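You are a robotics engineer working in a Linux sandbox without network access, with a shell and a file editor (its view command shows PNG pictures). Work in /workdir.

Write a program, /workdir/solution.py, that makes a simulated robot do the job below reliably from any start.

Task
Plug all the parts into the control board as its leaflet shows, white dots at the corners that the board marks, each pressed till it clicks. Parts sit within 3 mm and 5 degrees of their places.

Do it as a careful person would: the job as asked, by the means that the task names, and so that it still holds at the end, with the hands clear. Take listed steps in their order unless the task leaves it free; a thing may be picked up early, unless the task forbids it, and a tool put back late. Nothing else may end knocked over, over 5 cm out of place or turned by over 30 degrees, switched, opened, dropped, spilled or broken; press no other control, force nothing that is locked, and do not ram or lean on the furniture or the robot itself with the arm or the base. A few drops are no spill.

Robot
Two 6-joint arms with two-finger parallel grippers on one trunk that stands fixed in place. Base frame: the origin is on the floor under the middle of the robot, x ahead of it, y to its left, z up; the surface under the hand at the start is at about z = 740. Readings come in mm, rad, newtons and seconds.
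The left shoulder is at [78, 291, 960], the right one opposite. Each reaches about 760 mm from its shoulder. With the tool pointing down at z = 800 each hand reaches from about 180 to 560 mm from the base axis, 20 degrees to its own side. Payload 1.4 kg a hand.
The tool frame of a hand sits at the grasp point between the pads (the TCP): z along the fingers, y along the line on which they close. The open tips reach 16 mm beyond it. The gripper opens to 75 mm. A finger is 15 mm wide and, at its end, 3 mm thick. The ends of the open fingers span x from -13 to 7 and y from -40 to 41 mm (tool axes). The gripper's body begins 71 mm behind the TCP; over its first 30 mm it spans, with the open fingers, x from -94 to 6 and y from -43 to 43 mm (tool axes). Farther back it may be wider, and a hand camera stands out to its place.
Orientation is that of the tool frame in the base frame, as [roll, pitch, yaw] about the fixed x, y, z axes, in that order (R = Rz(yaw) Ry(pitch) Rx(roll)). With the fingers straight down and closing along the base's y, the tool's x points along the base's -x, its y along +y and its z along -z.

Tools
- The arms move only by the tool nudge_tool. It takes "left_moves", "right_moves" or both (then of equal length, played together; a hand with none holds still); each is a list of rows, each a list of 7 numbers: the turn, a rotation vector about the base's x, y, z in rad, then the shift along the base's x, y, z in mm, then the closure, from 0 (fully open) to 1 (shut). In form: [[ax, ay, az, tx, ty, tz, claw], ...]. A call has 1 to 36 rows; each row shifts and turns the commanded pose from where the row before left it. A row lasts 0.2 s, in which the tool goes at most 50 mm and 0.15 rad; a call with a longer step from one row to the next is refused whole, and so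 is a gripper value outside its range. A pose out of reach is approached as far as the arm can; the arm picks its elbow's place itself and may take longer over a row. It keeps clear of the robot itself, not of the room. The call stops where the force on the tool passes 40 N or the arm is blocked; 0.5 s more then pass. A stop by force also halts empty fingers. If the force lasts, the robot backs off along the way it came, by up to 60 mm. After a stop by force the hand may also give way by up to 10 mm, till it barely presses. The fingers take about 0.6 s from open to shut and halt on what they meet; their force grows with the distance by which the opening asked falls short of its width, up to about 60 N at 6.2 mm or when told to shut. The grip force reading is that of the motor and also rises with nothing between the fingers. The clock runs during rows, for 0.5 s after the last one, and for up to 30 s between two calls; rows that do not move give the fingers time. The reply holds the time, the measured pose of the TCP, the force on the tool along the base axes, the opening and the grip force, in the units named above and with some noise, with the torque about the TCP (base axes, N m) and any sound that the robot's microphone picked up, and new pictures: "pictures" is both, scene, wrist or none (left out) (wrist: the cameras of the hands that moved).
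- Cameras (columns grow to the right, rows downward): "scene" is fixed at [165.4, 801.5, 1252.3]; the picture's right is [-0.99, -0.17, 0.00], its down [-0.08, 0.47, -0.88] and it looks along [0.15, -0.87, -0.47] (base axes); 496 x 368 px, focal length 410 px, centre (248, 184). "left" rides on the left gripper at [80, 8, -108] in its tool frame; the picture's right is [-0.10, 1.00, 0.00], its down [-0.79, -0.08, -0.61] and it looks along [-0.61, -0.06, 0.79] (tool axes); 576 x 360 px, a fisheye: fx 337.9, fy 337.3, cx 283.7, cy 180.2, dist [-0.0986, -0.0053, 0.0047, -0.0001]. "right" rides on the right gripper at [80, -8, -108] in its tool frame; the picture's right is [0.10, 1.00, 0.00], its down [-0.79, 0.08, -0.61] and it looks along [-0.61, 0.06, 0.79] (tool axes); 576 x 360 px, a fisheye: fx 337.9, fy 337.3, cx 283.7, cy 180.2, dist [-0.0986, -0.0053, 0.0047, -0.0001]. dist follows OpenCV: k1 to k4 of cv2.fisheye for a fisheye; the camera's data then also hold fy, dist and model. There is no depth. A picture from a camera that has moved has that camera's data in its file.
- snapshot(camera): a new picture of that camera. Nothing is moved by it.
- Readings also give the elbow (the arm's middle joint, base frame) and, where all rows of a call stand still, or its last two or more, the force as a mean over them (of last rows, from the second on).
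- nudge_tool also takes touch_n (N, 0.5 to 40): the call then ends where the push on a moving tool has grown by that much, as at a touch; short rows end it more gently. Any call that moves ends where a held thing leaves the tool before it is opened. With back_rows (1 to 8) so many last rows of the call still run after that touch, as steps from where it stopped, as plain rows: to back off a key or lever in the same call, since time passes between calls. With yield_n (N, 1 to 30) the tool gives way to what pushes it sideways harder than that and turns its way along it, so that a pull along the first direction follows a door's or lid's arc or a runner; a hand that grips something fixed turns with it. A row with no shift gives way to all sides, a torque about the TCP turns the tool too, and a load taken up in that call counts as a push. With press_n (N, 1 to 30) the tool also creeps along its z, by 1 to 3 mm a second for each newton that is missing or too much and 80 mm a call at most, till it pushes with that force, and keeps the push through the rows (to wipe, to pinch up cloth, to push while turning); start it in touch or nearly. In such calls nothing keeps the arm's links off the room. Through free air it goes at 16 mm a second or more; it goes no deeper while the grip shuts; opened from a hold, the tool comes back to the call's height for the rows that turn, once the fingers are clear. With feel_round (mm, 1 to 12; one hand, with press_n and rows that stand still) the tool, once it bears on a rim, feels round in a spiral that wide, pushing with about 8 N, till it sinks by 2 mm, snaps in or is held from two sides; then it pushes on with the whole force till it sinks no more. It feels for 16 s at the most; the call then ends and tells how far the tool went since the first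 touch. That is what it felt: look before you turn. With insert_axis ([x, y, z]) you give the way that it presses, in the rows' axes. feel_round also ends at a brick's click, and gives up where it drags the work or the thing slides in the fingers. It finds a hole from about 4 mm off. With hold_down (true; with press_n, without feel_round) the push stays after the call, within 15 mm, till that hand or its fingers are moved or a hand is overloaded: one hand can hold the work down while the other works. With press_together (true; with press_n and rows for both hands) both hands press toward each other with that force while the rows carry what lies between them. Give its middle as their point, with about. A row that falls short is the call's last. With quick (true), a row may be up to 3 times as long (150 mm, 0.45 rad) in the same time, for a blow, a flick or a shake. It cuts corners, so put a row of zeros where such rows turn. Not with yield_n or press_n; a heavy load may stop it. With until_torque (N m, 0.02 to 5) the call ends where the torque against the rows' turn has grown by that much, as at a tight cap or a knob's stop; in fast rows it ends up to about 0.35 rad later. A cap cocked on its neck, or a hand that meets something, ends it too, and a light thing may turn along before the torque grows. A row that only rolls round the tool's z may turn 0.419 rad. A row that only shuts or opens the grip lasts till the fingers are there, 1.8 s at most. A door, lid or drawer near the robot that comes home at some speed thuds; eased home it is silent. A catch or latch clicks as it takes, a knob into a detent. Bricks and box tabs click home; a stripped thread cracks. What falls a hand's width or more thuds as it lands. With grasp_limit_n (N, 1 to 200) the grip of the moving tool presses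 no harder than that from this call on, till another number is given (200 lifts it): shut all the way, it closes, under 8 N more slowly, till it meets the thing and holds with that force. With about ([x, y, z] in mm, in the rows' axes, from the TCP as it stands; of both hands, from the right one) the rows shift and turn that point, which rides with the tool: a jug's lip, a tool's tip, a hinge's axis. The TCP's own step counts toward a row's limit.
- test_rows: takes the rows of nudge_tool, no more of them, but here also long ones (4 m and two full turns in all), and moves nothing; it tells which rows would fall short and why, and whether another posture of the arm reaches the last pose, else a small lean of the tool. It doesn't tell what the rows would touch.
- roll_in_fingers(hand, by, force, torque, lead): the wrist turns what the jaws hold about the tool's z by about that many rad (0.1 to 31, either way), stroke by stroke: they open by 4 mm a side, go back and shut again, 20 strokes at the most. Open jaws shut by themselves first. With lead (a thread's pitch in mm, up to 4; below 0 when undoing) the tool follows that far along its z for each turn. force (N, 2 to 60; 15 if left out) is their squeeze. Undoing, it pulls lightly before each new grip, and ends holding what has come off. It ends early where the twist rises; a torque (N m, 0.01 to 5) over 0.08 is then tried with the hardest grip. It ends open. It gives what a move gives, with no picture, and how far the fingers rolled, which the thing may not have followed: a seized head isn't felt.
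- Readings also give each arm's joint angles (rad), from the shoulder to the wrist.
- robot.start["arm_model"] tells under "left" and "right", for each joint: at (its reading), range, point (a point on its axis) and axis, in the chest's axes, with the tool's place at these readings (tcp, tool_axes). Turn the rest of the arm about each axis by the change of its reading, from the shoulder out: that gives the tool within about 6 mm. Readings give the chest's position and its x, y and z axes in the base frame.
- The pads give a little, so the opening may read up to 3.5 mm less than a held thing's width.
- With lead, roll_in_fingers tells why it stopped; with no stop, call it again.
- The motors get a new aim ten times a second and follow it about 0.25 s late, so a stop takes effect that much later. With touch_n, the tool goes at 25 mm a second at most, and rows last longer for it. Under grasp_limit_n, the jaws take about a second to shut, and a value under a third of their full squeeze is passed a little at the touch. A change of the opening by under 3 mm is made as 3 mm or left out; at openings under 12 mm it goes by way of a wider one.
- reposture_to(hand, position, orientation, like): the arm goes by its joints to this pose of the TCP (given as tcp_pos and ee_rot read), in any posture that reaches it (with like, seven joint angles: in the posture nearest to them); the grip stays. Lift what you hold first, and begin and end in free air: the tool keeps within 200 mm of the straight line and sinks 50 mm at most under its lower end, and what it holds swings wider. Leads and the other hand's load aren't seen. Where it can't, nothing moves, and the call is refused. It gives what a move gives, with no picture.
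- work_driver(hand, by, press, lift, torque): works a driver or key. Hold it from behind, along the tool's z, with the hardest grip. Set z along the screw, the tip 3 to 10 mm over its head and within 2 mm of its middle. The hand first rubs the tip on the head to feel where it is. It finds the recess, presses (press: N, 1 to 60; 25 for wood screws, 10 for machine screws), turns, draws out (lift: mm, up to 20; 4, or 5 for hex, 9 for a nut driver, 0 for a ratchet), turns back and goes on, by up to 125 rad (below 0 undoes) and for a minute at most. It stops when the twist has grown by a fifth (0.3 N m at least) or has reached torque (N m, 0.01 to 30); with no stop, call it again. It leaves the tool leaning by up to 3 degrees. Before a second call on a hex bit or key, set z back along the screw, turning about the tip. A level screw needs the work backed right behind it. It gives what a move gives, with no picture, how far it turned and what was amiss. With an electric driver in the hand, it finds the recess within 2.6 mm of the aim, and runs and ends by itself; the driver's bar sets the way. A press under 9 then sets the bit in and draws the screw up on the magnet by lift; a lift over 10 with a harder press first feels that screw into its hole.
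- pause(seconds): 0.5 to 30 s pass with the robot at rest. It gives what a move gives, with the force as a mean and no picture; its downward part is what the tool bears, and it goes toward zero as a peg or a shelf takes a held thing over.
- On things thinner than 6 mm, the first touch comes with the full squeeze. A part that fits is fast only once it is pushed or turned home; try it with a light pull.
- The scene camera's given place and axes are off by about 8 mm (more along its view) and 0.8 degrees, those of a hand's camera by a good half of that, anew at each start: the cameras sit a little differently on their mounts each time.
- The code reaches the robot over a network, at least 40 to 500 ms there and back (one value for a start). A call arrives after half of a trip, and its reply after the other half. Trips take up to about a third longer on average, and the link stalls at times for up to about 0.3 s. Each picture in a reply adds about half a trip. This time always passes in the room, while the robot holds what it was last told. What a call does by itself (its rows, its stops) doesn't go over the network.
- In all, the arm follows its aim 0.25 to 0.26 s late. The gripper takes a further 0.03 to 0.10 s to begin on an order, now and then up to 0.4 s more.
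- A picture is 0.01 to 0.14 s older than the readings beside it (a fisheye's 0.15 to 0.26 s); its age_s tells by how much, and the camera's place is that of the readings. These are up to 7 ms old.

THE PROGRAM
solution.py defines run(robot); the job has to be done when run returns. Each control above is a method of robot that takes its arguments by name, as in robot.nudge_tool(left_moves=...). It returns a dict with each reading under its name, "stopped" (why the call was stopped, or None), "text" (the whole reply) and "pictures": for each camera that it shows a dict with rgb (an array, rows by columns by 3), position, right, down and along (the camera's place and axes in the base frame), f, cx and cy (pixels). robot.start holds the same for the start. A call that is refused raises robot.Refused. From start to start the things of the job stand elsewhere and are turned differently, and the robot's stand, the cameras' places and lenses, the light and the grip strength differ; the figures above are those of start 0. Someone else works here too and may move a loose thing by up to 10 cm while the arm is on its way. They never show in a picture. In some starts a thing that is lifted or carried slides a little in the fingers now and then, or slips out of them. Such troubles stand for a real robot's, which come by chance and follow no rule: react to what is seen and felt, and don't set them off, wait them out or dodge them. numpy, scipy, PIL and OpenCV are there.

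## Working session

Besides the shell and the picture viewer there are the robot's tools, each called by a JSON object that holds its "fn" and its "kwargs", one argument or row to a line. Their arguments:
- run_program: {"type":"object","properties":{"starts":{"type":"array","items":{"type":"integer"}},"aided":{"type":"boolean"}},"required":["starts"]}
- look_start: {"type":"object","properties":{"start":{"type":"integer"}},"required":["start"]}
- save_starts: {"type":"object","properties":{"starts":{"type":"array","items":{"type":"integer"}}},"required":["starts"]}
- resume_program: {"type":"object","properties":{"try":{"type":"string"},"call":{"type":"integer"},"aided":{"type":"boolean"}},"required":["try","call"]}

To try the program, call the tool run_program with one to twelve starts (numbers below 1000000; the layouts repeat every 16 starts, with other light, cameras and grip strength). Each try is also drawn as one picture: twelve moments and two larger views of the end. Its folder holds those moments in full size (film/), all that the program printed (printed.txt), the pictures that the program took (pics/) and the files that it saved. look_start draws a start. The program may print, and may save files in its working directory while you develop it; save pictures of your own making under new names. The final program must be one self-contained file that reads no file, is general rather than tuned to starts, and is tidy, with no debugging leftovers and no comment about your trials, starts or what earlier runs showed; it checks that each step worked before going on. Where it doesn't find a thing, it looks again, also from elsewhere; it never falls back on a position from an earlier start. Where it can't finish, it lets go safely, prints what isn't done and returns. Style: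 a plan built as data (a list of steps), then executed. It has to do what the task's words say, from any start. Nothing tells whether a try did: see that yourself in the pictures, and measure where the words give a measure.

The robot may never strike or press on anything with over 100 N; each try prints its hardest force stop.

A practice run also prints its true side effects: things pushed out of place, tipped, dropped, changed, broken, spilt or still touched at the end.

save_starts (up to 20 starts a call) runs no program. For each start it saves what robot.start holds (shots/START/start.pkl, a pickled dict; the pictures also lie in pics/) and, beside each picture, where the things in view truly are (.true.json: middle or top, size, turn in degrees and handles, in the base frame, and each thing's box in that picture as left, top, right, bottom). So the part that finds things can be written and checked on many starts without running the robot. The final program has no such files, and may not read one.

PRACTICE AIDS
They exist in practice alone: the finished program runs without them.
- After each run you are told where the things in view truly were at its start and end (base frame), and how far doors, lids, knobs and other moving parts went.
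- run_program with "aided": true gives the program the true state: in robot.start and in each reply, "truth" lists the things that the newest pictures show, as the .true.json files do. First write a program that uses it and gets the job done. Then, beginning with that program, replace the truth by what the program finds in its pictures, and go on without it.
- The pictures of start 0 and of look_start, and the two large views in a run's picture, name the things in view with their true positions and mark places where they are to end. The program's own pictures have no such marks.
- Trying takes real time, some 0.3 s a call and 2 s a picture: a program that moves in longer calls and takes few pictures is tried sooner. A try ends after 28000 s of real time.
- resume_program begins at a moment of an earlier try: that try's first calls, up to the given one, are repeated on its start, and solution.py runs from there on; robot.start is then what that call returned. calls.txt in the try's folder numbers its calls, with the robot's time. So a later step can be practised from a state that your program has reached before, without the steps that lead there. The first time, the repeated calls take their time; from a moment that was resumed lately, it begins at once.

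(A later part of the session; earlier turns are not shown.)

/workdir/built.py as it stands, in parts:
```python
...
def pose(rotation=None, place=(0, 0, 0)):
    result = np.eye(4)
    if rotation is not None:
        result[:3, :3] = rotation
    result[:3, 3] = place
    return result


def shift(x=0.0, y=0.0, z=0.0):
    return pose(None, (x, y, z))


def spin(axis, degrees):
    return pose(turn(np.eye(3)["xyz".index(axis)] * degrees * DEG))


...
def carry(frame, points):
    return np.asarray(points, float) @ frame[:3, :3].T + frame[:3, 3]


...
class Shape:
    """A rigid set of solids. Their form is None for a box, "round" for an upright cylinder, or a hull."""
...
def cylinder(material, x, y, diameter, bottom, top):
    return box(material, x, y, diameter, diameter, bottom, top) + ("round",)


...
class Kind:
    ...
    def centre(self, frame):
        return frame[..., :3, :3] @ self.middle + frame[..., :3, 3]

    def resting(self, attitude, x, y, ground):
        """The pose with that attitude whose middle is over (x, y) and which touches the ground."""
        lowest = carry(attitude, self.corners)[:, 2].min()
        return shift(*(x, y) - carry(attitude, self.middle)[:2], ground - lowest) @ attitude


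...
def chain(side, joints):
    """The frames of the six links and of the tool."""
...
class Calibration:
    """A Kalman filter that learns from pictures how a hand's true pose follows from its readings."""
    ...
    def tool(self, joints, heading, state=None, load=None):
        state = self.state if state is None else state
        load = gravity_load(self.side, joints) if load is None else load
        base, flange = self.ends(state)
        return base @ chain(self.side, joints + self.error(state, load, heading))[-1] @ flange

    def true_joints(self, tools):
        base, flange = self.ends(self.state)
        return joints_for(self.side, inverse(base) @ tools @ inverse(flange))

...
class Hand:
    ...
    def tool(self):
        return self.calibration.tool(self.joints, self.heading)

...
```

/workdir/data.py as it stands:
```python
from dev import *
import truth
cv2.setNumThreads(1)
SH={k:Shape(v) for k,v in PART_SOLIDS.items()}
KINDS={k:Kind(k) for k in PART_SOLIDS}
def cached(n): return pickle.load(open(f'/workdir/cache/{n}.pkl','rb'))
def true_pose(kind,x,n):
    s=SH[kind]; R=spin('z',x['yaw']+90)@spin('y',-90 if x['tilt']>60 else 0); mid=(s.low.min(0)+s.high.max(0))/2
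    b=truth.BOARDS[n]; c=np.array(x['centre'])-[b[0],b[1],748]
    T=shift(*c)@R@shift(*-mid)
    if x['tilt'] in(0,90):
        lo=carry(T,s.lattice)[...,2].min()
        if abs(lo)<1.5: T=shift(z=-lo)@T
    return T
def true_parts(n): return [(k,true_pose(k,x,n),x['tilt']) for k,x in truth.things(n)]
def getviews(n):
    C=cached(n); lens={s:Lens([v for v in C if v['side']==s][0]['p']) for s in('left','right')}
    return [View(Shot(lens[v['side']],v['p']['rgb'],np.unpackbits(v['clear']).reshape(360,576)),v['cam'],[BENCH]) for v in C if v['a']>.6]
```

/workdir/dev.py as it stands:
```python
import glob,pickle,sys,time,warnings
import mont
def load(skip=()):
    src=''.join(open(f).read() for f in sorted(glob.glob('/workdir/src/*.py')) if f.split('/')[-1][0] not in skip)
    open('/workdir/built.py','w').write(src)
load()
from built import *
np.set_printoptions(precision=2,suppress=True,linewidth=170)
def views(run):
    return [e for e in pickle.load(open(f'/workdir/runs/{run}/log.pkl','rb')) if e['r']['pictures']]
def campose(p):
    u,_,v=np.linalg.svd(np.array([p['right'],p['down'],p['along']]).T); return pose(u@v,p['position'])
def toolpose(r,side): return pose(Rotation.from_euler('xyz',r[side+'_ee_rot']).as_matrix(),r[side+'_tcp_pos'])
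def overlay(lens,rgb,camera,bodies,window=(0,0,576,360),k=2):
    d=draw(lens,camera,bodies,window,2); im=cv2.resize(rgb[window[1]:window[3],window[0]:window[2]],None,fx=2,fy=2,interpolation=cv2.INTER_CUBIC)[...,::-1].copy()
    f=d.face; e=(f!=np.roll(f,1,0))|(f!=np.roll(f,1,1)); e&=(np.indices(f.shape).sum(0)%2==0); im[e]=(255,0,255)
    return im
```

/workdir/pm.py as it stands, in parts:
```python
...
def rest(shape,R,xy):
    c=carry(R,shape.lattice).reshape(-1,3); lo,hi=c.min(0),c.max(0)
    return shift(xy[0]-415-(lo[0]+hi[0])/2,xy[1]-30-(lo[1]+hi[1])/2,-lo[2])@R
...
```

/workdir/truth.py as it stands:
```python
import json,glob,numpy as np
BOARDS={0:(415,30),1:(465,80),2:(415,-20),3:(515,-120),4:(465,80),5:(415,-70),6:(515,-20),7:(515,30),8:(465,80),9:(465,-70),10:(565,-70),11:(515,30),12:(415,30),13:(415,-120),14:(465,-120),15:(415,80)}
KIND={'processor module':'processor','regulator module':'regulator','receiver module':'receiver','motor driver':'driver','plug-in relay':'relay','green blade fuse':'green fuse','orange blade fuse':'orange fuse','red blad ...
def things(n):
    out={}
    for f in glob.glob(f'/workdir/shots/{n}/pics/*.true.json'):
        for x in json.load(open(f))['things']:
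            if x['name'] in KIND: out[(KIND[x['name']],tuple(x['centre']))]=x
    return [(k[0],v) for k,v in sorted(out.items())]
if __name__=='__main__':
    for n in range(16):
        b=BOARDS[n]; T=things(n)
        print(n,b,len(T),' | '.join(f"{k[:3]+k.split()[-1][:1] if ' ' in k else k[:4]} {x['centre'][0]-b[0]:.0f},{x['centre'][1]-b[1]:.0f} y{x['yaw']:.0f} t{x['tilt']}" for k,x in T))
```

View /workdir/v/a.png

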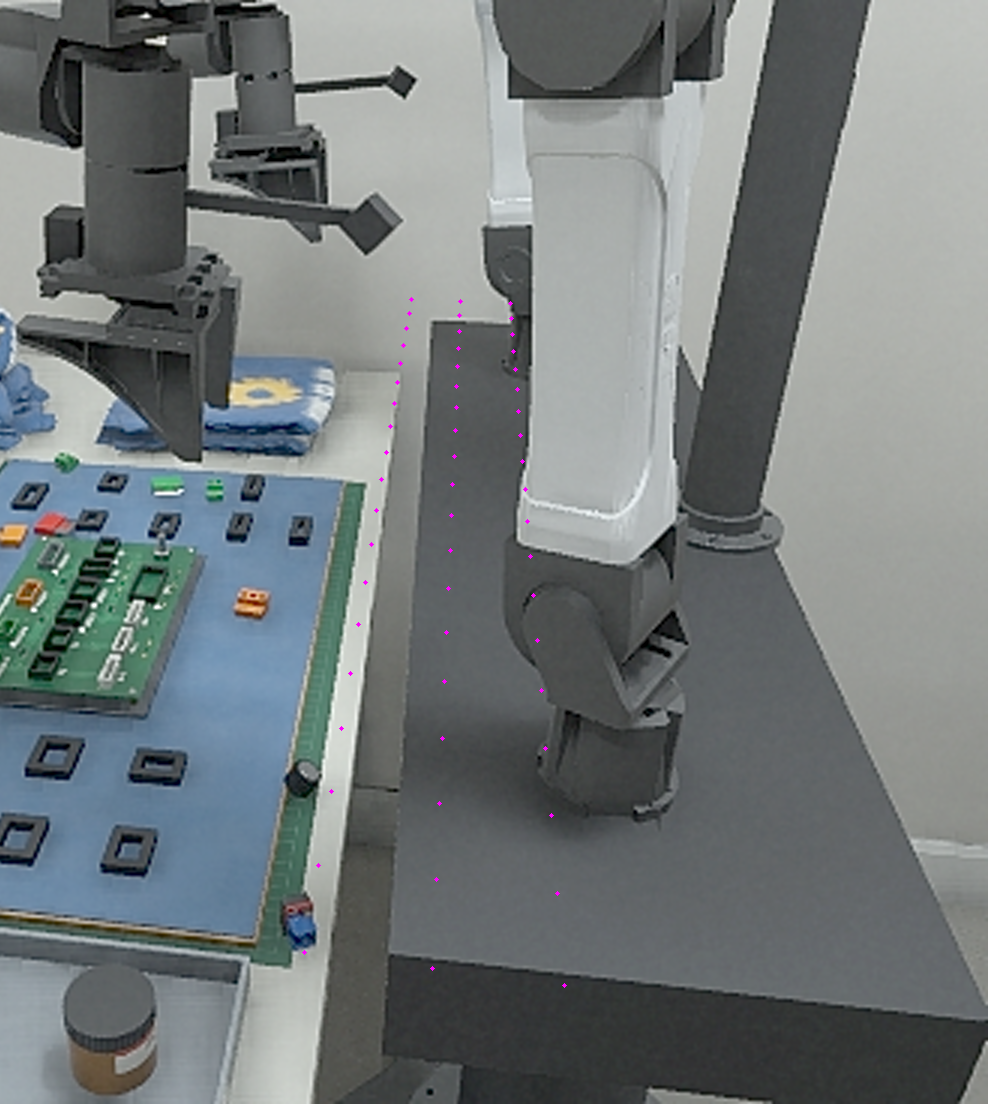

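```bash
cd /workdir; cat > src/h_plan.py <<'E'


# ---------------------------------------------------------------- what the hand must keep clear of

CLUTTER = Shape([("void", (-183, 102), (327, 560), (TABLE, 24)), cylinder("void", -120, 385, 52, 0, 42),
                 cylinder("void", -20, 390, 28, 0, 68), cylinder("void", -20, 490, 48, 0, 120),
                 cylinder("void", -125, 485, 28, 0, 78), ("void", (-160, 95), (-560, -338), (TABLE, 35)),
                 ("void", (150, 330), (-560, -318), (TABLE, 60)), ("void", (175, 330), (335, 560), (TABLE, 50))])
TRUNK = Shape([("void", (-200, 164), (-470, 470), (0, 856)), cylinder("void", 60, 300, 110, 0, 1000),
               cylinder("void", 60, -300, 110, 0, 1000)])


def leaflet(loose):
    """Steps that enclose the leaning leaflet wherever it stands; it is behind every loose part."""
    solids = []
    for y in range(-260, 330, 30):
        foot = max([175] + [x + 28 for x, beside, _ in loose if abs(beside - y - 15) < 65])
        solids += [("void", (foot + z / 2, 400), (y, y + 30), (0, z + 20)) for z in range(0, 260, 20)]
    return Shape(solids)


def hand_points():
    """Rows of x, y, z in the tool frame, the shares of the shut and open gap to add to y, and 1 if far from the tips."""
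    rows = []
    for z in (*np.arange(FINGER_TIP, -14, -3.5), *np.arange(-18, -60, -6)):
        edge, pad, back = (np.interp(-z, -FINGER_SECTIONS[:, 0], column) for column in FINGER_SECTIONS.T[1:])
        for x, sign in itertools.product(np.linspace(FINGER_FRONT, edge, 4 if z == FINGER_TIP else 2), (0.5, -0.5)):
            rows += [(x, 2 * sign * back, z, 0, sign, z < -37), (x, sign, z, sign, 0, z < -37)]
    body = [(x, y, z) for x in (-94, 7) for y in range(-44, 45, 11) for z in (-62, -85)]
    camera = [(x, y, z) for x, z in ((76, -107), (90, -96), (105, -112), (50, -115), (20, -120)) for y in (-18, 0, 18)]
    wrist = [(86 * np.cos(angle) - 44, 86 * np.sin(angle), -155) for angle in np.arange(-150, 151, 30) * DEG + np.pi]
    return np.array(rows + [(*point, 0, 0, 1) for point in body + camera + wrist], np.float32)


HAND = hand_points()
FAR = HAND[:, 5] > 0


def hand_at(tools, shut, opened):
    """The hand's points for a stack of tool poses and gaps, as x, y and z arrays."""
    tools = np.asarray(tools, np.float32)
    spread = np.float32(np.multiply.outer(shut, HAND[:, 3]) + np.multiply.outer(opened, HAND[:, 4]))
    return np.moveaxis(tools[:, :3, :3] @ HAND[:, :3].T + tools[:, :3, 3:] + tools[:, :3, 1:2] * spread[..., None, :], 1, 0)


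def height_risk(tight, wide):
    """The cost of the hand's points being so high over the tight and the wide height maps."""
    terms = ((tight[:, ~FAR], (0.4, 2.5), 1.0, np.inf), (wide[:, ~FAR], (-3, 1.5), 1.0, 1.0),
             (tight[:, FAR], (2, 10), 1.5, np.inf), (wide[:, FAR], (-5, 6), 1.0, 1.0))
    return sum(np.interp(heights.min(1), span, (cost, 0), left=beyond) for heights, span, cost, beyond in terms)


class Terrain:
    """Height maps in tenths of a mm, grown sideways by a tight and a wide margin, for the tips and for the rest."""

    MARGINS, LOW, SIZE = (1.5, 4, 5, 12), np.array([-520, -620]), (940, 1240)

    def __init__(self, bodies):
        self.maps = np.full((len(self.MARGINS), *self.SIZE), TABLE * 10, np.int16)
        solids = [points for shape, frame in bodies for points in carry(frame, shape.lattice)]
        for points in sorted(solids, key=lambda points: points[:, 2].max()):
            outline = cv2.convexHull(np.int32((points[:, :2] - self.LOW)[:, ::-1] * 16).copy())
            for heights, margin in zip(self.maps, self.MARGINS):
                cv2.fillConvexPoly(heights, outline, int(points[:, 2].max() * 10), shift=4)
                cv2.polylines(heights, [outline], True, int(points[:, 2].max() * 10), int(2 * margin) - 1, shift=4)

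    def height(self, level, x, y):
        row, column = (np.clip(k - (low - 0.5), 0, size - 1).astype(np.int32)
                       for k, low, size in zip((x, y), np.float32(self.LOW), self.SIZE))
        return self.maps.ravel()[(level * self.SIZE[0] + row) * self.SIZE[1] + column] * np.float32(0.1)

    def risk(self, tools, shut, opened):
        x, y, z = hand_at(tools, shut, opened)
        return height_risk(z - self.height(2 * FAR, x, y), z - self.height(2 * FAR + 1, x, y))

    def headroom(self, tools, gap, load):
        """For each pose, the least height over the widest map of the hand and of the points that it holds."""
        x, y, z = np.concatenate([hand_at(tools, gap, gap),
                                  np.moveaxis(tools[:, :3, :3] @ load.T + tools[:, :3, 3:], 1, 0)], -1)
        return (z - self.height(3, x, y)).min(1)

    def free_spots(self, radius, count):
        """Level places on the mat with so much room round them, spread out and chiefly near the robot."""
        busy = np.uint8(np.abs(self.maps[0]) > 5)
        room = cv2.distanceTransform(1 - busy, cv2.DIST_L2, 3)[::5, ::5]
        places = np.argwhere(room > radius) * 5 + self.LOW
        merit = np.minimum(room[room > radius], radius + 25) - 0.05 * np.abs(places - (-120, 0)) @ (2, 1)
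        merit[(np.abs(places - (-10, 0)) > (145, 275)).any(1)] = -np.inf
        spots = []
        while len(spots) < count and len(merit) and merit.max() > -np.inf:
            spots.append(places[merit.argmax()])
            merit[np.linalg.norm(places - spots[-1], axis=1) < 45] = -np.inf
        return spots


# ---------------------------------------------------------------- ways to hold a part

Grasps = namedtuple("Grasps", "tool width opening cost lever")
FINGER_SLOPE = np.array([-29.1, 22.7]) / np.hypot(29.1, 22.7)


def grasps_across(kind, axis):
    """For each direction of the fingers, all sound grasps that close along one axis of the part."""
    across = np.delete(np.eye(3), axis, 0)
    cells = np.stack(np.meshgrid(*[np.arange(low + 0.5, high) for low, high in
                                   zip(across @ kind.low, across @ kind.high)]), -1).reshape(-1, 2) @ across
    inside = np.delete((cells[:, None] >= kind.shape.low) & (cells[:, None] <= kind.shape.high), axis, 2).all(2)
    cells, inside = cells[inside.any(1)], inside[inside.any(1)]
    faces = [np.where(inside, ends[:, axis], -99).max(1).astype(np.float32)
             for ends in (kind.shape.high, -kind.shape.low)]
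    offsets = np.stack(np.meshgrid(np.arange(-9, 13.6, 1.5), np.arange(-15, 9.1, 1.5)), -1).reshape(-1, 2)
    for sign, angle in itertools.product((1, -1), np.arange(0, 360, 5) * DEG):
        closing, along = sign * np.eye(3)[axis], np.array([np.cos(angle), np.sin(angle)]) @ across
        axes = np.stack([np.cross(closing, along), closing, along], 1)
        origins = kind.middle + (offsets - (0, 4)) @ axes[:, ::2].T
        x, z = (np.float32(cells @ axes[:, k] - (origins @ axes[:, k])[:, None]) for k in (0, 2))
        outside = np.maximum(np.maximum(x - FINGER_FRONT, z - FINGER_TIP),
                             (x + 5.3) * np.float32(FINGER_SLOPE[0]) + (z - FINGER_TIP) * np.float32(FINGER_SLOPE[1]))
        ends = [np.where(outside < 1.2, face, -99).max(1) for face in faces]
        contact = (outside < -0.3) & (faces[0] > ends[0][:, None] - 1.1) & (faces[1] > ends[1][:, None] - 1.1)
        area = contact.sum(1)
        sound = area > 24
        if not sound.any():
            continue
        centres = contact[sound] @ cells / area[sound, None]
        tools = np.tile(pose(axes), (sound.sum(), 1, 1))
        tools[:, :3, 3] = origins[sound]
        tools[:, axis, 3] = centres[:, axis] = (ends[0] - ends[1])[sound] / 2
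        opening = 2 * np.maximum(kind.high[axis] - tools[:, axis, 3], tools[:, axis, 3] - kind.low[axis]) + 9
        cost = 45 / area[sound] + 0.04 * np.linalg.norm(centres - kind.middle, axis=1) + 0.6 * (axis == 2)
        yield Grasps(tools, (ends[0] + ends[1])[sound], opening, cost, np.linalg.norm(centres[:, :2], axis=1))


@functools.cache
def grasps_for(kind):
    """Of each direction, the grasps that are best while the tips stay over one or two floors of the part."""
    floors = [(rest[2, :3], (kind.corners @ rest[2, :3]).min() + step) for rest in RESTS.values() for step in (0, RIM + 0.5)]
    chosen = []
    for axis in range(3):
        for grasps in grasps_across(kind, axis):
            tips = grasps.tool[:, :3, :3] @ np.array([(FINGER_FRONT, 0, FINGER_TIP), (-5.3, 0, FINGER_TIP)]).T
            tips += grasps.tool[:, :3, 3:]
            risks = [np.interp((up @ tips).min(1) - level, (0.4, 2.5), (1, 0), left=np.inf) for up, level in floors
                     if up @ grasps.tool[0, :3, 2] < -0.5]
            totals = [grasps.cost + a + b for a, b in itertools.combinations_with_replacement(risks, 2)]
            best = sorted({total.argmin() for total in totals if total.min() < np.inf})
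            chosen.append([column[best] for column in grasps])
    return Grasps(*map(np.concatenate, zip(*chosen)))


# ---------------------------------------------------------------- planning the way of one part

Transfer = namedtuple("Transfer", "hand grasp target final cost")
HOVER = 35.0
REGRASP = 3.0


def joint_cost(hand, tools):
    joints = hand.calibration.true_joints(tools) - hand.calibration.state[Calibration.OFFSET]
    room = np.nan_to_num(np.minimum(joints - JOINT_LOW, JOINT_HIGH - joints).min(-1), nan=-1)
    return (np.interp(room, (0.05, 0.2), (1, 0), left=np.inf)
            + np.interp(np.nan_to_num(joints[..., 2]), (0.45, 0.9), (1.5, 0)))


class Route:
    """Finds the cheapest chain of grasps and stops on the mat that takes a part to its socket."""

    def __init__(self, kind, hands, terrain):
        self.kind, self.hands, self.terrain, self.grasps = kind, hands, terrain, grasps_for(kind)

    def reach(self, frames):
        """Rough costs of holding a part at poses with a common up side: a row each, by hand and grasp."""
        grasps, costs = self.grasps, np.full((len(frames), len(self.hands), len(self.grasps.cost)), np.inf, np.float32)
        tools = frames[0] @ grasps.tool
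        steep = np.flatnonzero((tools[:, 2, 2] < -0.5) & (np.abs(tools[:, 2, 1]) < 0.65))
        if len(frames) > 1:
            heights = hand_at(tools[steep], grasps.width[steep], grasps.opening[steep])[2]
            risks = height_risk(heights, heights)
            steep, risks = steep[risks < np.inf], risks[risks < np.inf]
        for k, hand in enumerate(self.hands):
            costs[:, k, steep] = joint_cost(hand, frames[:, None] @ grasps.tool[steep]) + (risks if len(frames) > 1 else 0)
        return costs.reshape(len(frames), -1)

    def holds(self, frame, opening):
        """Exact costs of holding a part at one pose, by hand and grasp."""
        costs = self.reach(frame[None]).reshape(len(self.hands), -1)
        usable = np.flatnonzero(costs.min(0) < np.inf)
        tools = frame @ self.grasps.tool[usable]
        costs[:, usable] += self.terrain.risk(tools, self.grasps.width[usable], opening[usable])
        for row, hand in zip(costs, self.hands):
            row[usable] += 0.3 * joint_cost(hand, shift(z=HOVER) @ tools)
        return costs.ravel()

    def stops(self, faces):
        """Poses in which the part can be put down on the mat, what each costs, and their rough costs of holding."""
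        kind, poses, costs, table = self.kind, [], [], []
        spots = self.terrain.free_spots(np.linalg.norm(kind.high - kind.low) / 2 + 3, 12)
        for face in faces if spots else ():
            frames = np.array([kind.resting(spin("z", yaw) @ RESTS[face], *spot, 0)
                               for spot in spots for yaw in range(0, 360, 15)])
            base = carry(frames[0], kind.points)
            base = base[base[:, 2] < 1.2]
            stance = min(cv2.minAreaRect(np.float32(base[:, :2]))[1]) + 2.6
            poses += list(frames)
            costs += [REGRASP + 3 * np.clip(kind.centre(frames[0])[2] / stance - 1, 0, 2)] * len(frames)
            table.append(self.reach(frames))
        return poses, np.float32(costs), np.concatenate(table) if table else np.zeros((0, 0), np.float32)

    def first_transfer(self, frame, goals, penalty):
        """The first transfer of the best chain from the frame to one of the goals, or None."""
        grasps, count = self.grasps, len(self.grasps.cost)
        own = np.float32(np.tile(grasps.cost, len(self.hands)))
        start = self.holds(frame, grasps.opening) + penalty
        pressing = 0.12 * grasps.lever + 1.2 * (1 + grasps.tool[:, 2, 2]) + grasps.cost
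        endings = np.array([self.holds(goal, grasps.width + 4) for goal in goals]) + np.tile(pressing, len(self.hands))
        finish = np.float32(endings.min(0) + own)
        best = (start + finish).argmin()
        total, target = start[best] + finish[best], None
        for faces in (("upright", "back"), ("upright", "back", "front", "left", "right")):
            if total > (finish.min() + start.min() + REGRASP + 0.5 if len(faces) == 2 else 1e3):
                total, best, target = min((total, best, target), self.with_stops(start, finish, own, faces),
                                          key=lambda option: option[0])
        if total == np.inf:
            return None
        return Transfer(self.hands[best // count], Grasps(*(column[best % count] for column in grasps)),
                        goals[endings[:, best].argmin()] if target is None else target, target is None, total)

    def with_stops(self, start, finish, own, faces):
        """Cost, first grasp and first stop of the best chain with up to three stops."""
        poses, costs, table = self.stops(faces)
        used = np.flatnonzero(table.min(0, initial=np.inf) < np.inf)
        table, exact = table[:, used], set()
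        while len(used):
            chains, holding = [], finish[used]
            for _ in range(3):
                onward = table + holding
                regrasps = onward.argmin(1)
                placing = table + (onward.min(1) + costs)[:, None]
                chains.append((regrasps, placing.argmin(0), placing.min(0) + own[used]))
                holding = chains[-1][2]
            totals = start[used] + [chain[2] for chain in chains]
            depth, first = np.unravel_index(totals.argmin(), totals.shape)
            if totals.min() == np.inf:
                break
            stops, grasp = [], first
            for regrasps, places, _ in chains[depth::-1]:
                stops.append(places[grasp])
                grasp = regrasps[stops[-1]]
            if exact.issuperset(stops):
                return totals.min(), used[first], poses[stops[0]]
            for stop in {near for stop in stops for near in range(stop // 6 * 6, stop // 6 * 6 + 6)} - exact:
                table[stop] = self.holds(poses[stop], self.grasps.opening)[used]
                exact.add(stop)
        return np.inf, 0, None
E
cat > t5.py <<'E'
from data import *
from types import SimpleNamespace as NS
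from multiprocessing import Pool
ORDER=[('processor','CPU'),('driver','DRV A'),('driver','DRV B'),('regulator','5 V'),('receiver','RX'),('relay','K1'),('relay','K2'),('grey terminal','SENSORS'),('orange terminal','POWER'),('green terminal','MOTOR A'),('green terminal','MOTOR B'),('red fuse','50 A'),('orange fuse','40 A'),('green fuse','30 A'),('knob',None)]
def goal(s): return shift(SOCKETS[s].x,SOCKETS[s].y,BOARD_TOP) if s else shift(*SHAFT,BOARD_TOP+9)
def one(n):
    place=np.r_[truth.BOARDS[n],748.]; hands=[NS(side=s,calibration=Calibration(s,place)) for s in('left','right')]
    TP=true_parts(n); F=pickle.load(open(f'cache/found{n}.pkl','rb')) if n<15 else [(k,T) for k,T,_ in TP]
    parts=[[k,T] for k,T in F]; done=set(); out=[]; t0=time.time(); N=0
    for kn,s in ORDER:
        i=[i for i,p in enumerate(parts) if p[0]==kn and i not in done][0]; K=KINDS[kn]; done.add(i)
        loose=[KINDS[k].centre(T) for k,T in parts]
        ter=Terrain([BENCH,(CLUTTER,np.eye(4)),(leaflet(loose),np.eye(4)),(TRUNK,shift(*-place))]+[(KINDS[k].shape,T) for j,(k,T) in enumerate(parts) if j!=i])
        R=Route(K,hands,ter); goals=[goal(s)@spin('z',a) for a in K.turns]; d=''
        for step in range(5):
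            tr=R.first_transfer(parts[i][1],goals,0)
            if tr is None: d+='FAIL%s/%s'%(np.isfinite(R.holds(parts[i][1],R.grasps.opening)).sum(),sum(np.isfinite(R.holds(g,R.grasps.width+4)).sum() for g in goals)); break
            N+=1; pit=lambda T:-np.arcsin((T@tr.grasp.tool)[2,0])/DEG
            d+=(f'{tr.cost:.0f}:' if step==0 else ',')+f"{tr.hand.side[0]}{'xyz'[np.abs(tr.grasp.tool[:3,1]).argmax()]}{pit(parts[i][1]):.0f}>{pit(tr.target):.0f}"; parts[i][1]=tr.target
            if tr.final: break
        parts[i][1]=goals[0]; out.append(kn[:3]+kn.split()[-1][0]*(' ' in kn)+' '+d)
    print(n,N,f'{time.time()-t0:.0f}s',' | '.join(out),flush=True)
if __name__=='__main__':
    t=time.time(); print([len(grasps_for(k).cost) for k in KINDS.values()],time.time()-t,len(HAND))
    Pool(2).map(one,list(map(int,sys.argv[1:])) or range(16),1)
E
export OMP_NUM_THREADS=1 OPENBLAS_NUM_THREADS=1; time python3 t5.py 0 10
```

```text
[1404, 1396, 1596, 1581, 1594, 1594, 1606, 1592, 1202, 1202, 1202, 1668] 9.97114872932434 198
10 24 14s pro 3:rx-10>0 | dri 8:ly44>-45,rx-30>-30 | dri 9:ry46>-45,rx-10>-10 | reg FAIL0/46 | rec FAIL0/91 | rel 5:ry5>5,ly-40>50 | rel 5:ly7>5,ly-40>50 | gret 11:ry42>40,ry-35>55,ry30>30 | orat 10:ry6>5,ry50>-40,ry35>35 | gret FAIL0/20 | gret 11:ry-3>-5,ry50>-40,ry40>40 | redf 7:ry-1>0,ry-35>55 | oraf 4:ry-36>55 | gref 9:ly-0>-0,ly-40>50 | kno 1:rx0>-0
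0 30 17s pro 3:rx20>20 | dri 8:lx-12>-15,lx50>-40 | dri 9:ly21>20,ry50>-40,ry5>5 | reg 3:lx10>10 | rec 4:ly30>30,rx-0>-0 | rel 5:ly-16>-15,ly-35>55 | rel 6:ly31>30,ly-35>55 | gret 7:ry50>-40,ry5>5 | orat 9:ry50>-40,lx5>5 | gret 10:ry7>5,ly50>-40,ly-0>-0 | gret 10:ry-1>5,ly50>-40,ly-0>-0 | redf 7:ry4>5,ly-30>60 | oraf 12:ly49>-40,lx0>0 | gref 8:ry-3>-5,ry-35>55 | kno 1:ly-7>-35
real	0m27.903s
user	0m40.868s
sys	0m0.876s
```

```bash
cd /workdir; ls; wc -l src/*.py
```

```text
__pycache__
ba1.pkl
ba1.py
ba2.pkl
base0.py
bm.py
bm2.pkl
bm2.py
built.py
cache
cache.py
cams.pkl
data.py
dev.py
fg.py
fg2.pkl
fg2.py
fitlib.py
fm.pkl
foc.py
geo.py
kin.py
kin0.py
km.py
km2.py
mont.py
pics
pm.py
pm0.pkl
pm2.pkl
pm2.py
reg.pkl
reg.py
runs
s2.py
s4.py
shots
solution.py
src
start0
survey_solution.py
sweep.py
t.py
t2.py
t3.py
t4.py
t5.py
truth.py
v
   66 src/a_head.py
   37 src/b_shapes.py
  100 src/c_model.py
  109 src/d_render.py
  148 src/e_compare.py
  354 src/e_find.py
   45 src/f_kin.py
  216 src/g_hand.py
  254 src/h_plan.py
 1329 total
```

```bash
cd /workdir; cat src/a_head.py src/b_shapes.py src/c_model.py
```

```text
"""Plugs the fifteen loose parts into the control board in the order of its leaflet.

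Lengths are in mm. Poses are 4 x 4 matrices. The bench frame has its origin on the blue mat under
the middle of the board, x away from the robot, y to its left and z up.
"""
import functools
import itertools
from collections import namedtuple

import cv2
import numpy as np
from scipy.ndimage import map_coordinates
from scipy.optimize import least_squares, linear_sum_assignment
from scipy.spatial import ConvexHull
from scipy.spatial.transform import Rotation

DEG = np.pi / 180


# ---------------------------------------------------------------- poses

def turn(vector):
    return cv2.Rodrigues(np.array(vector, float))[0]


def turn_vector(rotation):
    return Rotation.from_matrix(rotation).as_rotvec()


def pose(rotation=None, place=(0, 0, 0)):
    result = np.eye(4)
    if rotation is not None:
        result[:3, :3] = rotation
    result[:3, 3] = place
    return result


def shift(x=0.0, y=0.0, z=0.0):
    return pose(None, (x, y, z))


def spin(axis, degrees):
    return pose(turn(np.eye(3)["xyz".index(axis)] * degrees * DEG))


def inverse(frame):
    return pose(frame[:3, :3].T, -frame[:3, :3].T @ frame[:3, 3])


def carry(frame, points):
    return np.asarray(points, float) @ frame[:3, :3].T + frame[:3, 3]


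def moved(frame, twist):
    """The frame turned about its own origin and shifted, both along the outer axes."""
    return pose(turn(twist[:3]) @ frame[:3, :3], frame[:3, 3] + twist[3:])


def twist_between(start, end):
    return np.r_[turn_vector(end[:3, :3] @ start[:3, :3].T), end[:3, 3] - start[:3, 3]]


def apart(a, b):
    """Distance in mm and angle in degrees between two poses."""
    twist = twist_between(a, b)
    return np.linalg.norm(twist[3:]), np.linalg.norm(twist[:3]) / DEG


# ---------------------------------------------------------------- shapes

Solid = namedtuple("Solid", "material x y z form", defaults=[None])


class Shape:
    """A rigid set of solids. Their form is None for a box, "round" for an upright cylinder, or a hull."""

    def __init__(self, solids):
        solids = [Solid(*solid) for solid in solids]
        self.materials = np.array([MATERIALS.index(s.material) for s in solids])
        self.low, self.high = np.array([(s.x, s.y, s.z) for s in solids], float).transpose(2, 0, 1)
        self.forms = [s.form for s in solids]
        steps = np.array(list(itertools.product((0, 0.5, 1), repeat=3)))
        self.lattice = self.low[:, None] + steps * (self.high - self.low)[:, None]


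def hull(material, corners):
    planes = np.unique(ConvexHull(corners).equations.round(5), axis=0)
    return material, *zip(np.min(corners, 0), np.max(corners, 0)), planes.astype(np.float32)


def box(material, x, y, size_x, size_y, bottom, top):
    return material, (x - size_x / 2, x + size_x / 2), (y - size_y / 2, y + size_y / 2), (bottom, top)


def cylinder(material, x, y, diameter, bottom, top):
    return box(material, x, y, diameter, diameter, bottom, top) + ("round",)


def walls(material, x, y, size_x, size_y, thickness, bottom, top):
    """Four walls round an opening of the given size."""
    return [solid for side in (-1, 1) for solid in (
        box(material, x + side * (size_x + thickness) / 2, y, thickness, size_y + 2 * thickness, bottom, top),
        box(material, x, y + side * (size_y + thickness) / 2, size_x, thickness, bottom, top))]


PALETTE = dict(void=(120, 120, 120), table=(200, 188, 172), cutting=(61, 95, 76), mat=(82, 110, 145),
               wood=(185, 130, 75), plate=(69, 70, 74), pcb=(49, 101, 70), black=(52, 51, 53),
               white=(230, 230, 230), print=(150, 172, 150), green=(60, 155, 81), orange=(238, 133, 50),
               grey=(112, 113, 117), metal=(170, 170, 170), yellow=(235, 195, 50), red=(215, 53, 46),
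               blue=(32, 72, 165), azure=(56, 90, 168), navy=(60, 66, 78))
MATERIALS = list(PALETTE)
COLOURS = np.array(list(PALETTE.values()), float)

# ---------------------------------------------------------------- the bench

TABLE, BOARD_TOP, RIM = -8.0, 17.6, 8.0
MAT = (-180.4, 159.5), (-299.5, 301)
Socket = namedtuple("Socket", "x y size_x size_y material dotted print_width")
SOCKETS = {
    "CPU": Socket(-44, -36, 18.2, 44.2, "black", True, 11),
    "DRV A": Socket(4, 16, 16.2, 22.3, "black", True, 17),
    "DRV B": Socket(4, -20, 16.2, 22.3, "black", True, 17),
    "5 V": Socket(4, -56, 21.1, 15.1, "black", True, 8),
    "RX": Socket(4, -90, 13.2, 21.1, "black", True, 7.5),
    "K1": Socket(4, 88, 13.2, 20.4, "black", False, 7),
    "K2": Socket(4, 52, 13.2, 20.4, "black", False, 7),
    "SENSORS": Socket(46, -70, 9.5, 32.1, "grey", True, 24),
    "POWER": Socket(46, -8, 9.5, 24.4, "orange", True, 20),
    "MOTOR B": Socket(46, 46, 9.5, 17.0, "green", True, 22),
    "MOTOR A": Socket(46, 88, 9.5, 17.0, "green", True, 22),
    "50 A": Socket(-44, 12, 4.7, 26.6, "white", False, 11),
    "40 A": Socket(-44, 50, 4.7, 26.6, "white", False, 11),
    "30 A": Socket(-44, 88, 4.7, 26.6, "white", False, 11),
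}
SHAFT = (-44, -88)
HOLDERS = [(110, 216, 18.2, 44.6), (45, 165.7, 15.3, 21.6), (45, 246, 13.4, 21.3), (-25.2, 165.7, 16.4, 22.5),
           (-25.2, 246, 16.4, 22.5), (-95.3, 165.7, 20.6, 13.4), (-95.3, 246, 13.5, 20.4),
           (110, -209.3, 9, 31.5), (40, -169.6, 9, 16.3), (40, -249.3, 9, 16.3), (-27.6, -169.6, 9, 23.8),
           (-94.6, -174.7, 4.5, 26.6), (-94.6, -254.4, 4.5, 26.6), (-150, -174.7, 4.5, 26.6)]


def bench_solids():
    solids = [("table", (-217, 330), (-560, 560), (-38, TABLE - 0.6)),
              ("cutting", (-200.6, 169.8), (-308.6, 310), (TABLE - 0.6, TABLE + 0.4)),
              ("wood", *MAT, (TABLE, -1.6)), ("mat", (-178.5, 157.7), (-297, 298.5), (-1.6, 0)),
              box("plate", 0, 0, 152, 232, 0, 7.8), box("black", 0, 0, 132, 212, 7.8, BOARD_TOP - 2),
              box("pcb", 0, 0, 140, 220, BOARD_TOP - 2, BOARD_TOP),
              box("print", 63, 20, 3.5, 61, BOARD_TOP, BOARD_TOP + 0.05),
              box("metal", *SHAFT, 12.7, 12.7, BOARD_TOP, BOARD_TOP + 7),
              cylinder("metal", *SHAFT, 5.8, BOARD_TOP, BOARD_TOP + 22)]
    for s in SOCKETS.values():
        solids += walls(s.material, s.x, s.y, s.size_x, s.size_y, 2, BOARD_TOP, BOARD_TOP + RIM)
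        solids.append(box("print", s.x - s.size_x / 2 - 5.7, s.y, 3.8, s.print_width, BOARD_TOP, BOARD_TOP + 0.05))
        if s.dotted:
            solids.append(cylinder("white", s.x - s.size_x / 2 - 3.7, s.y + s.size_y / 2 + 4.2, 5,
                                   BOARD_TOP, BOARD_TOP + 0.1))
    for holder in HOLDERS:
        solids += walls("black", *holder, 7, 0, 7.9)
    return solids


BENCH = (Shape(bench_solids()), np.eye(4))


# ---------------------------------------------------------------- the parts
# A part's frame has its origin under the middle of its plug, and the bench's axes once it is plugged in.

def dot(x, y, height):
    return cylinder("white", x, y, 4.2, height, height + 0.3)


def fuse(colour):
    return [box("metal", 0, 0, 3.5, 25.4, 0, 10.7), box(colour, 0, 0, 3.7, 7.6, 0.8, 10.7),
            box(colour, 0, 0, 8.9, 29, 10.7, 30)]


def terminal(colour, ways):
    length, places = 7.62 * ways, 7.62 * (np.arange(ways) - (ways - 1) / 2)
    return ([box(colour, 0, 0, 8, length, 0, 8.3), box(colour, 2.9, 0, 15, length, 8.3, 22.2),
             dot(-1, length / 2 - 2.4, 22.2)]
            + [box("black", 10.4, y, 0.2, 3.6, 11.7, 16.1) for y in places]
            + [cylinder("metal", 5.5, y, 4.2, 22.2, 22.3) for y in places])


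PART_SOLIDS = {
    "processor": [box("black", 0, 0, 17, 43, 0, 13.6), box("azure", 0, 0, 19, 45, 13.6, 15.2),
                  box("metal", 0, 18.3, 8.8, 8, 15.2, 18.8), box("black", 0, -4.9, 8.4, 8.4, 15.2, 16.2),
                  box("wood", 0, -15.8, 3.2, 3.9, 15.2, 16.8), box("metal", 2.5, 5.7, 3, 4.4, 15.2, 16.4),
                  dot(-4.4, 11.5, 15.2)],
    "driver": [box("black", 0, 0, 15, 21, 0, 8.5), box("red", 0, 0, 17, 23, 8.5, 10.1),
               box("blue", 0, -3.1, 13.5, 14.3, 10.1, 12.1), dot(-5, 8, 10.1)]
              + [box("blue", 0, -3.1 + 3.3 * fin, 13.5, 1.1, 12.1, 22) for fin in range(-2, 3)],
    "regulator": [box("black", 0, 0, 20, 14, 0, 8.4), box("pcb", 0, 0, 22, 16, 8.4, 10),
                  box("grey", 4.6, 0, 11.5, 11.5, 10, 18), cylinder("metal", -6.2, -3, 7.5, 10, 19),
                  dot(-6.1, 4.9, 10)],
    "receiver": [box("black", 0, 0, 12, 20, 0, 8.3), box("navy", 0, 0, 30, 20, 8.3, 20),
                 box("yellow", 4.3, 0, 17.8, 16.9, 20, 20.1), dot(-12.1, 7.5, 20)],
    "relay": [box("black", 0, 0, 12, 19, 0, 8.6), box("yellow", 0, 0, 15.6, 22.7, 8.6, 30.7)],
    "grey terminal": terminal("grey", 4), "orange terminal": terminal("orange", 3),
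    "green terminal": terminal("green", 2),
    "red fuse": fuse("red"), "orange fuse": fuse("orange"), "green fuse": fuse("green"),
    "knob": [cylinder("black", 0, 0, 20, 0, 16), cylinder("metal", 0, 0, 15, 16, 16.3)],
}
```

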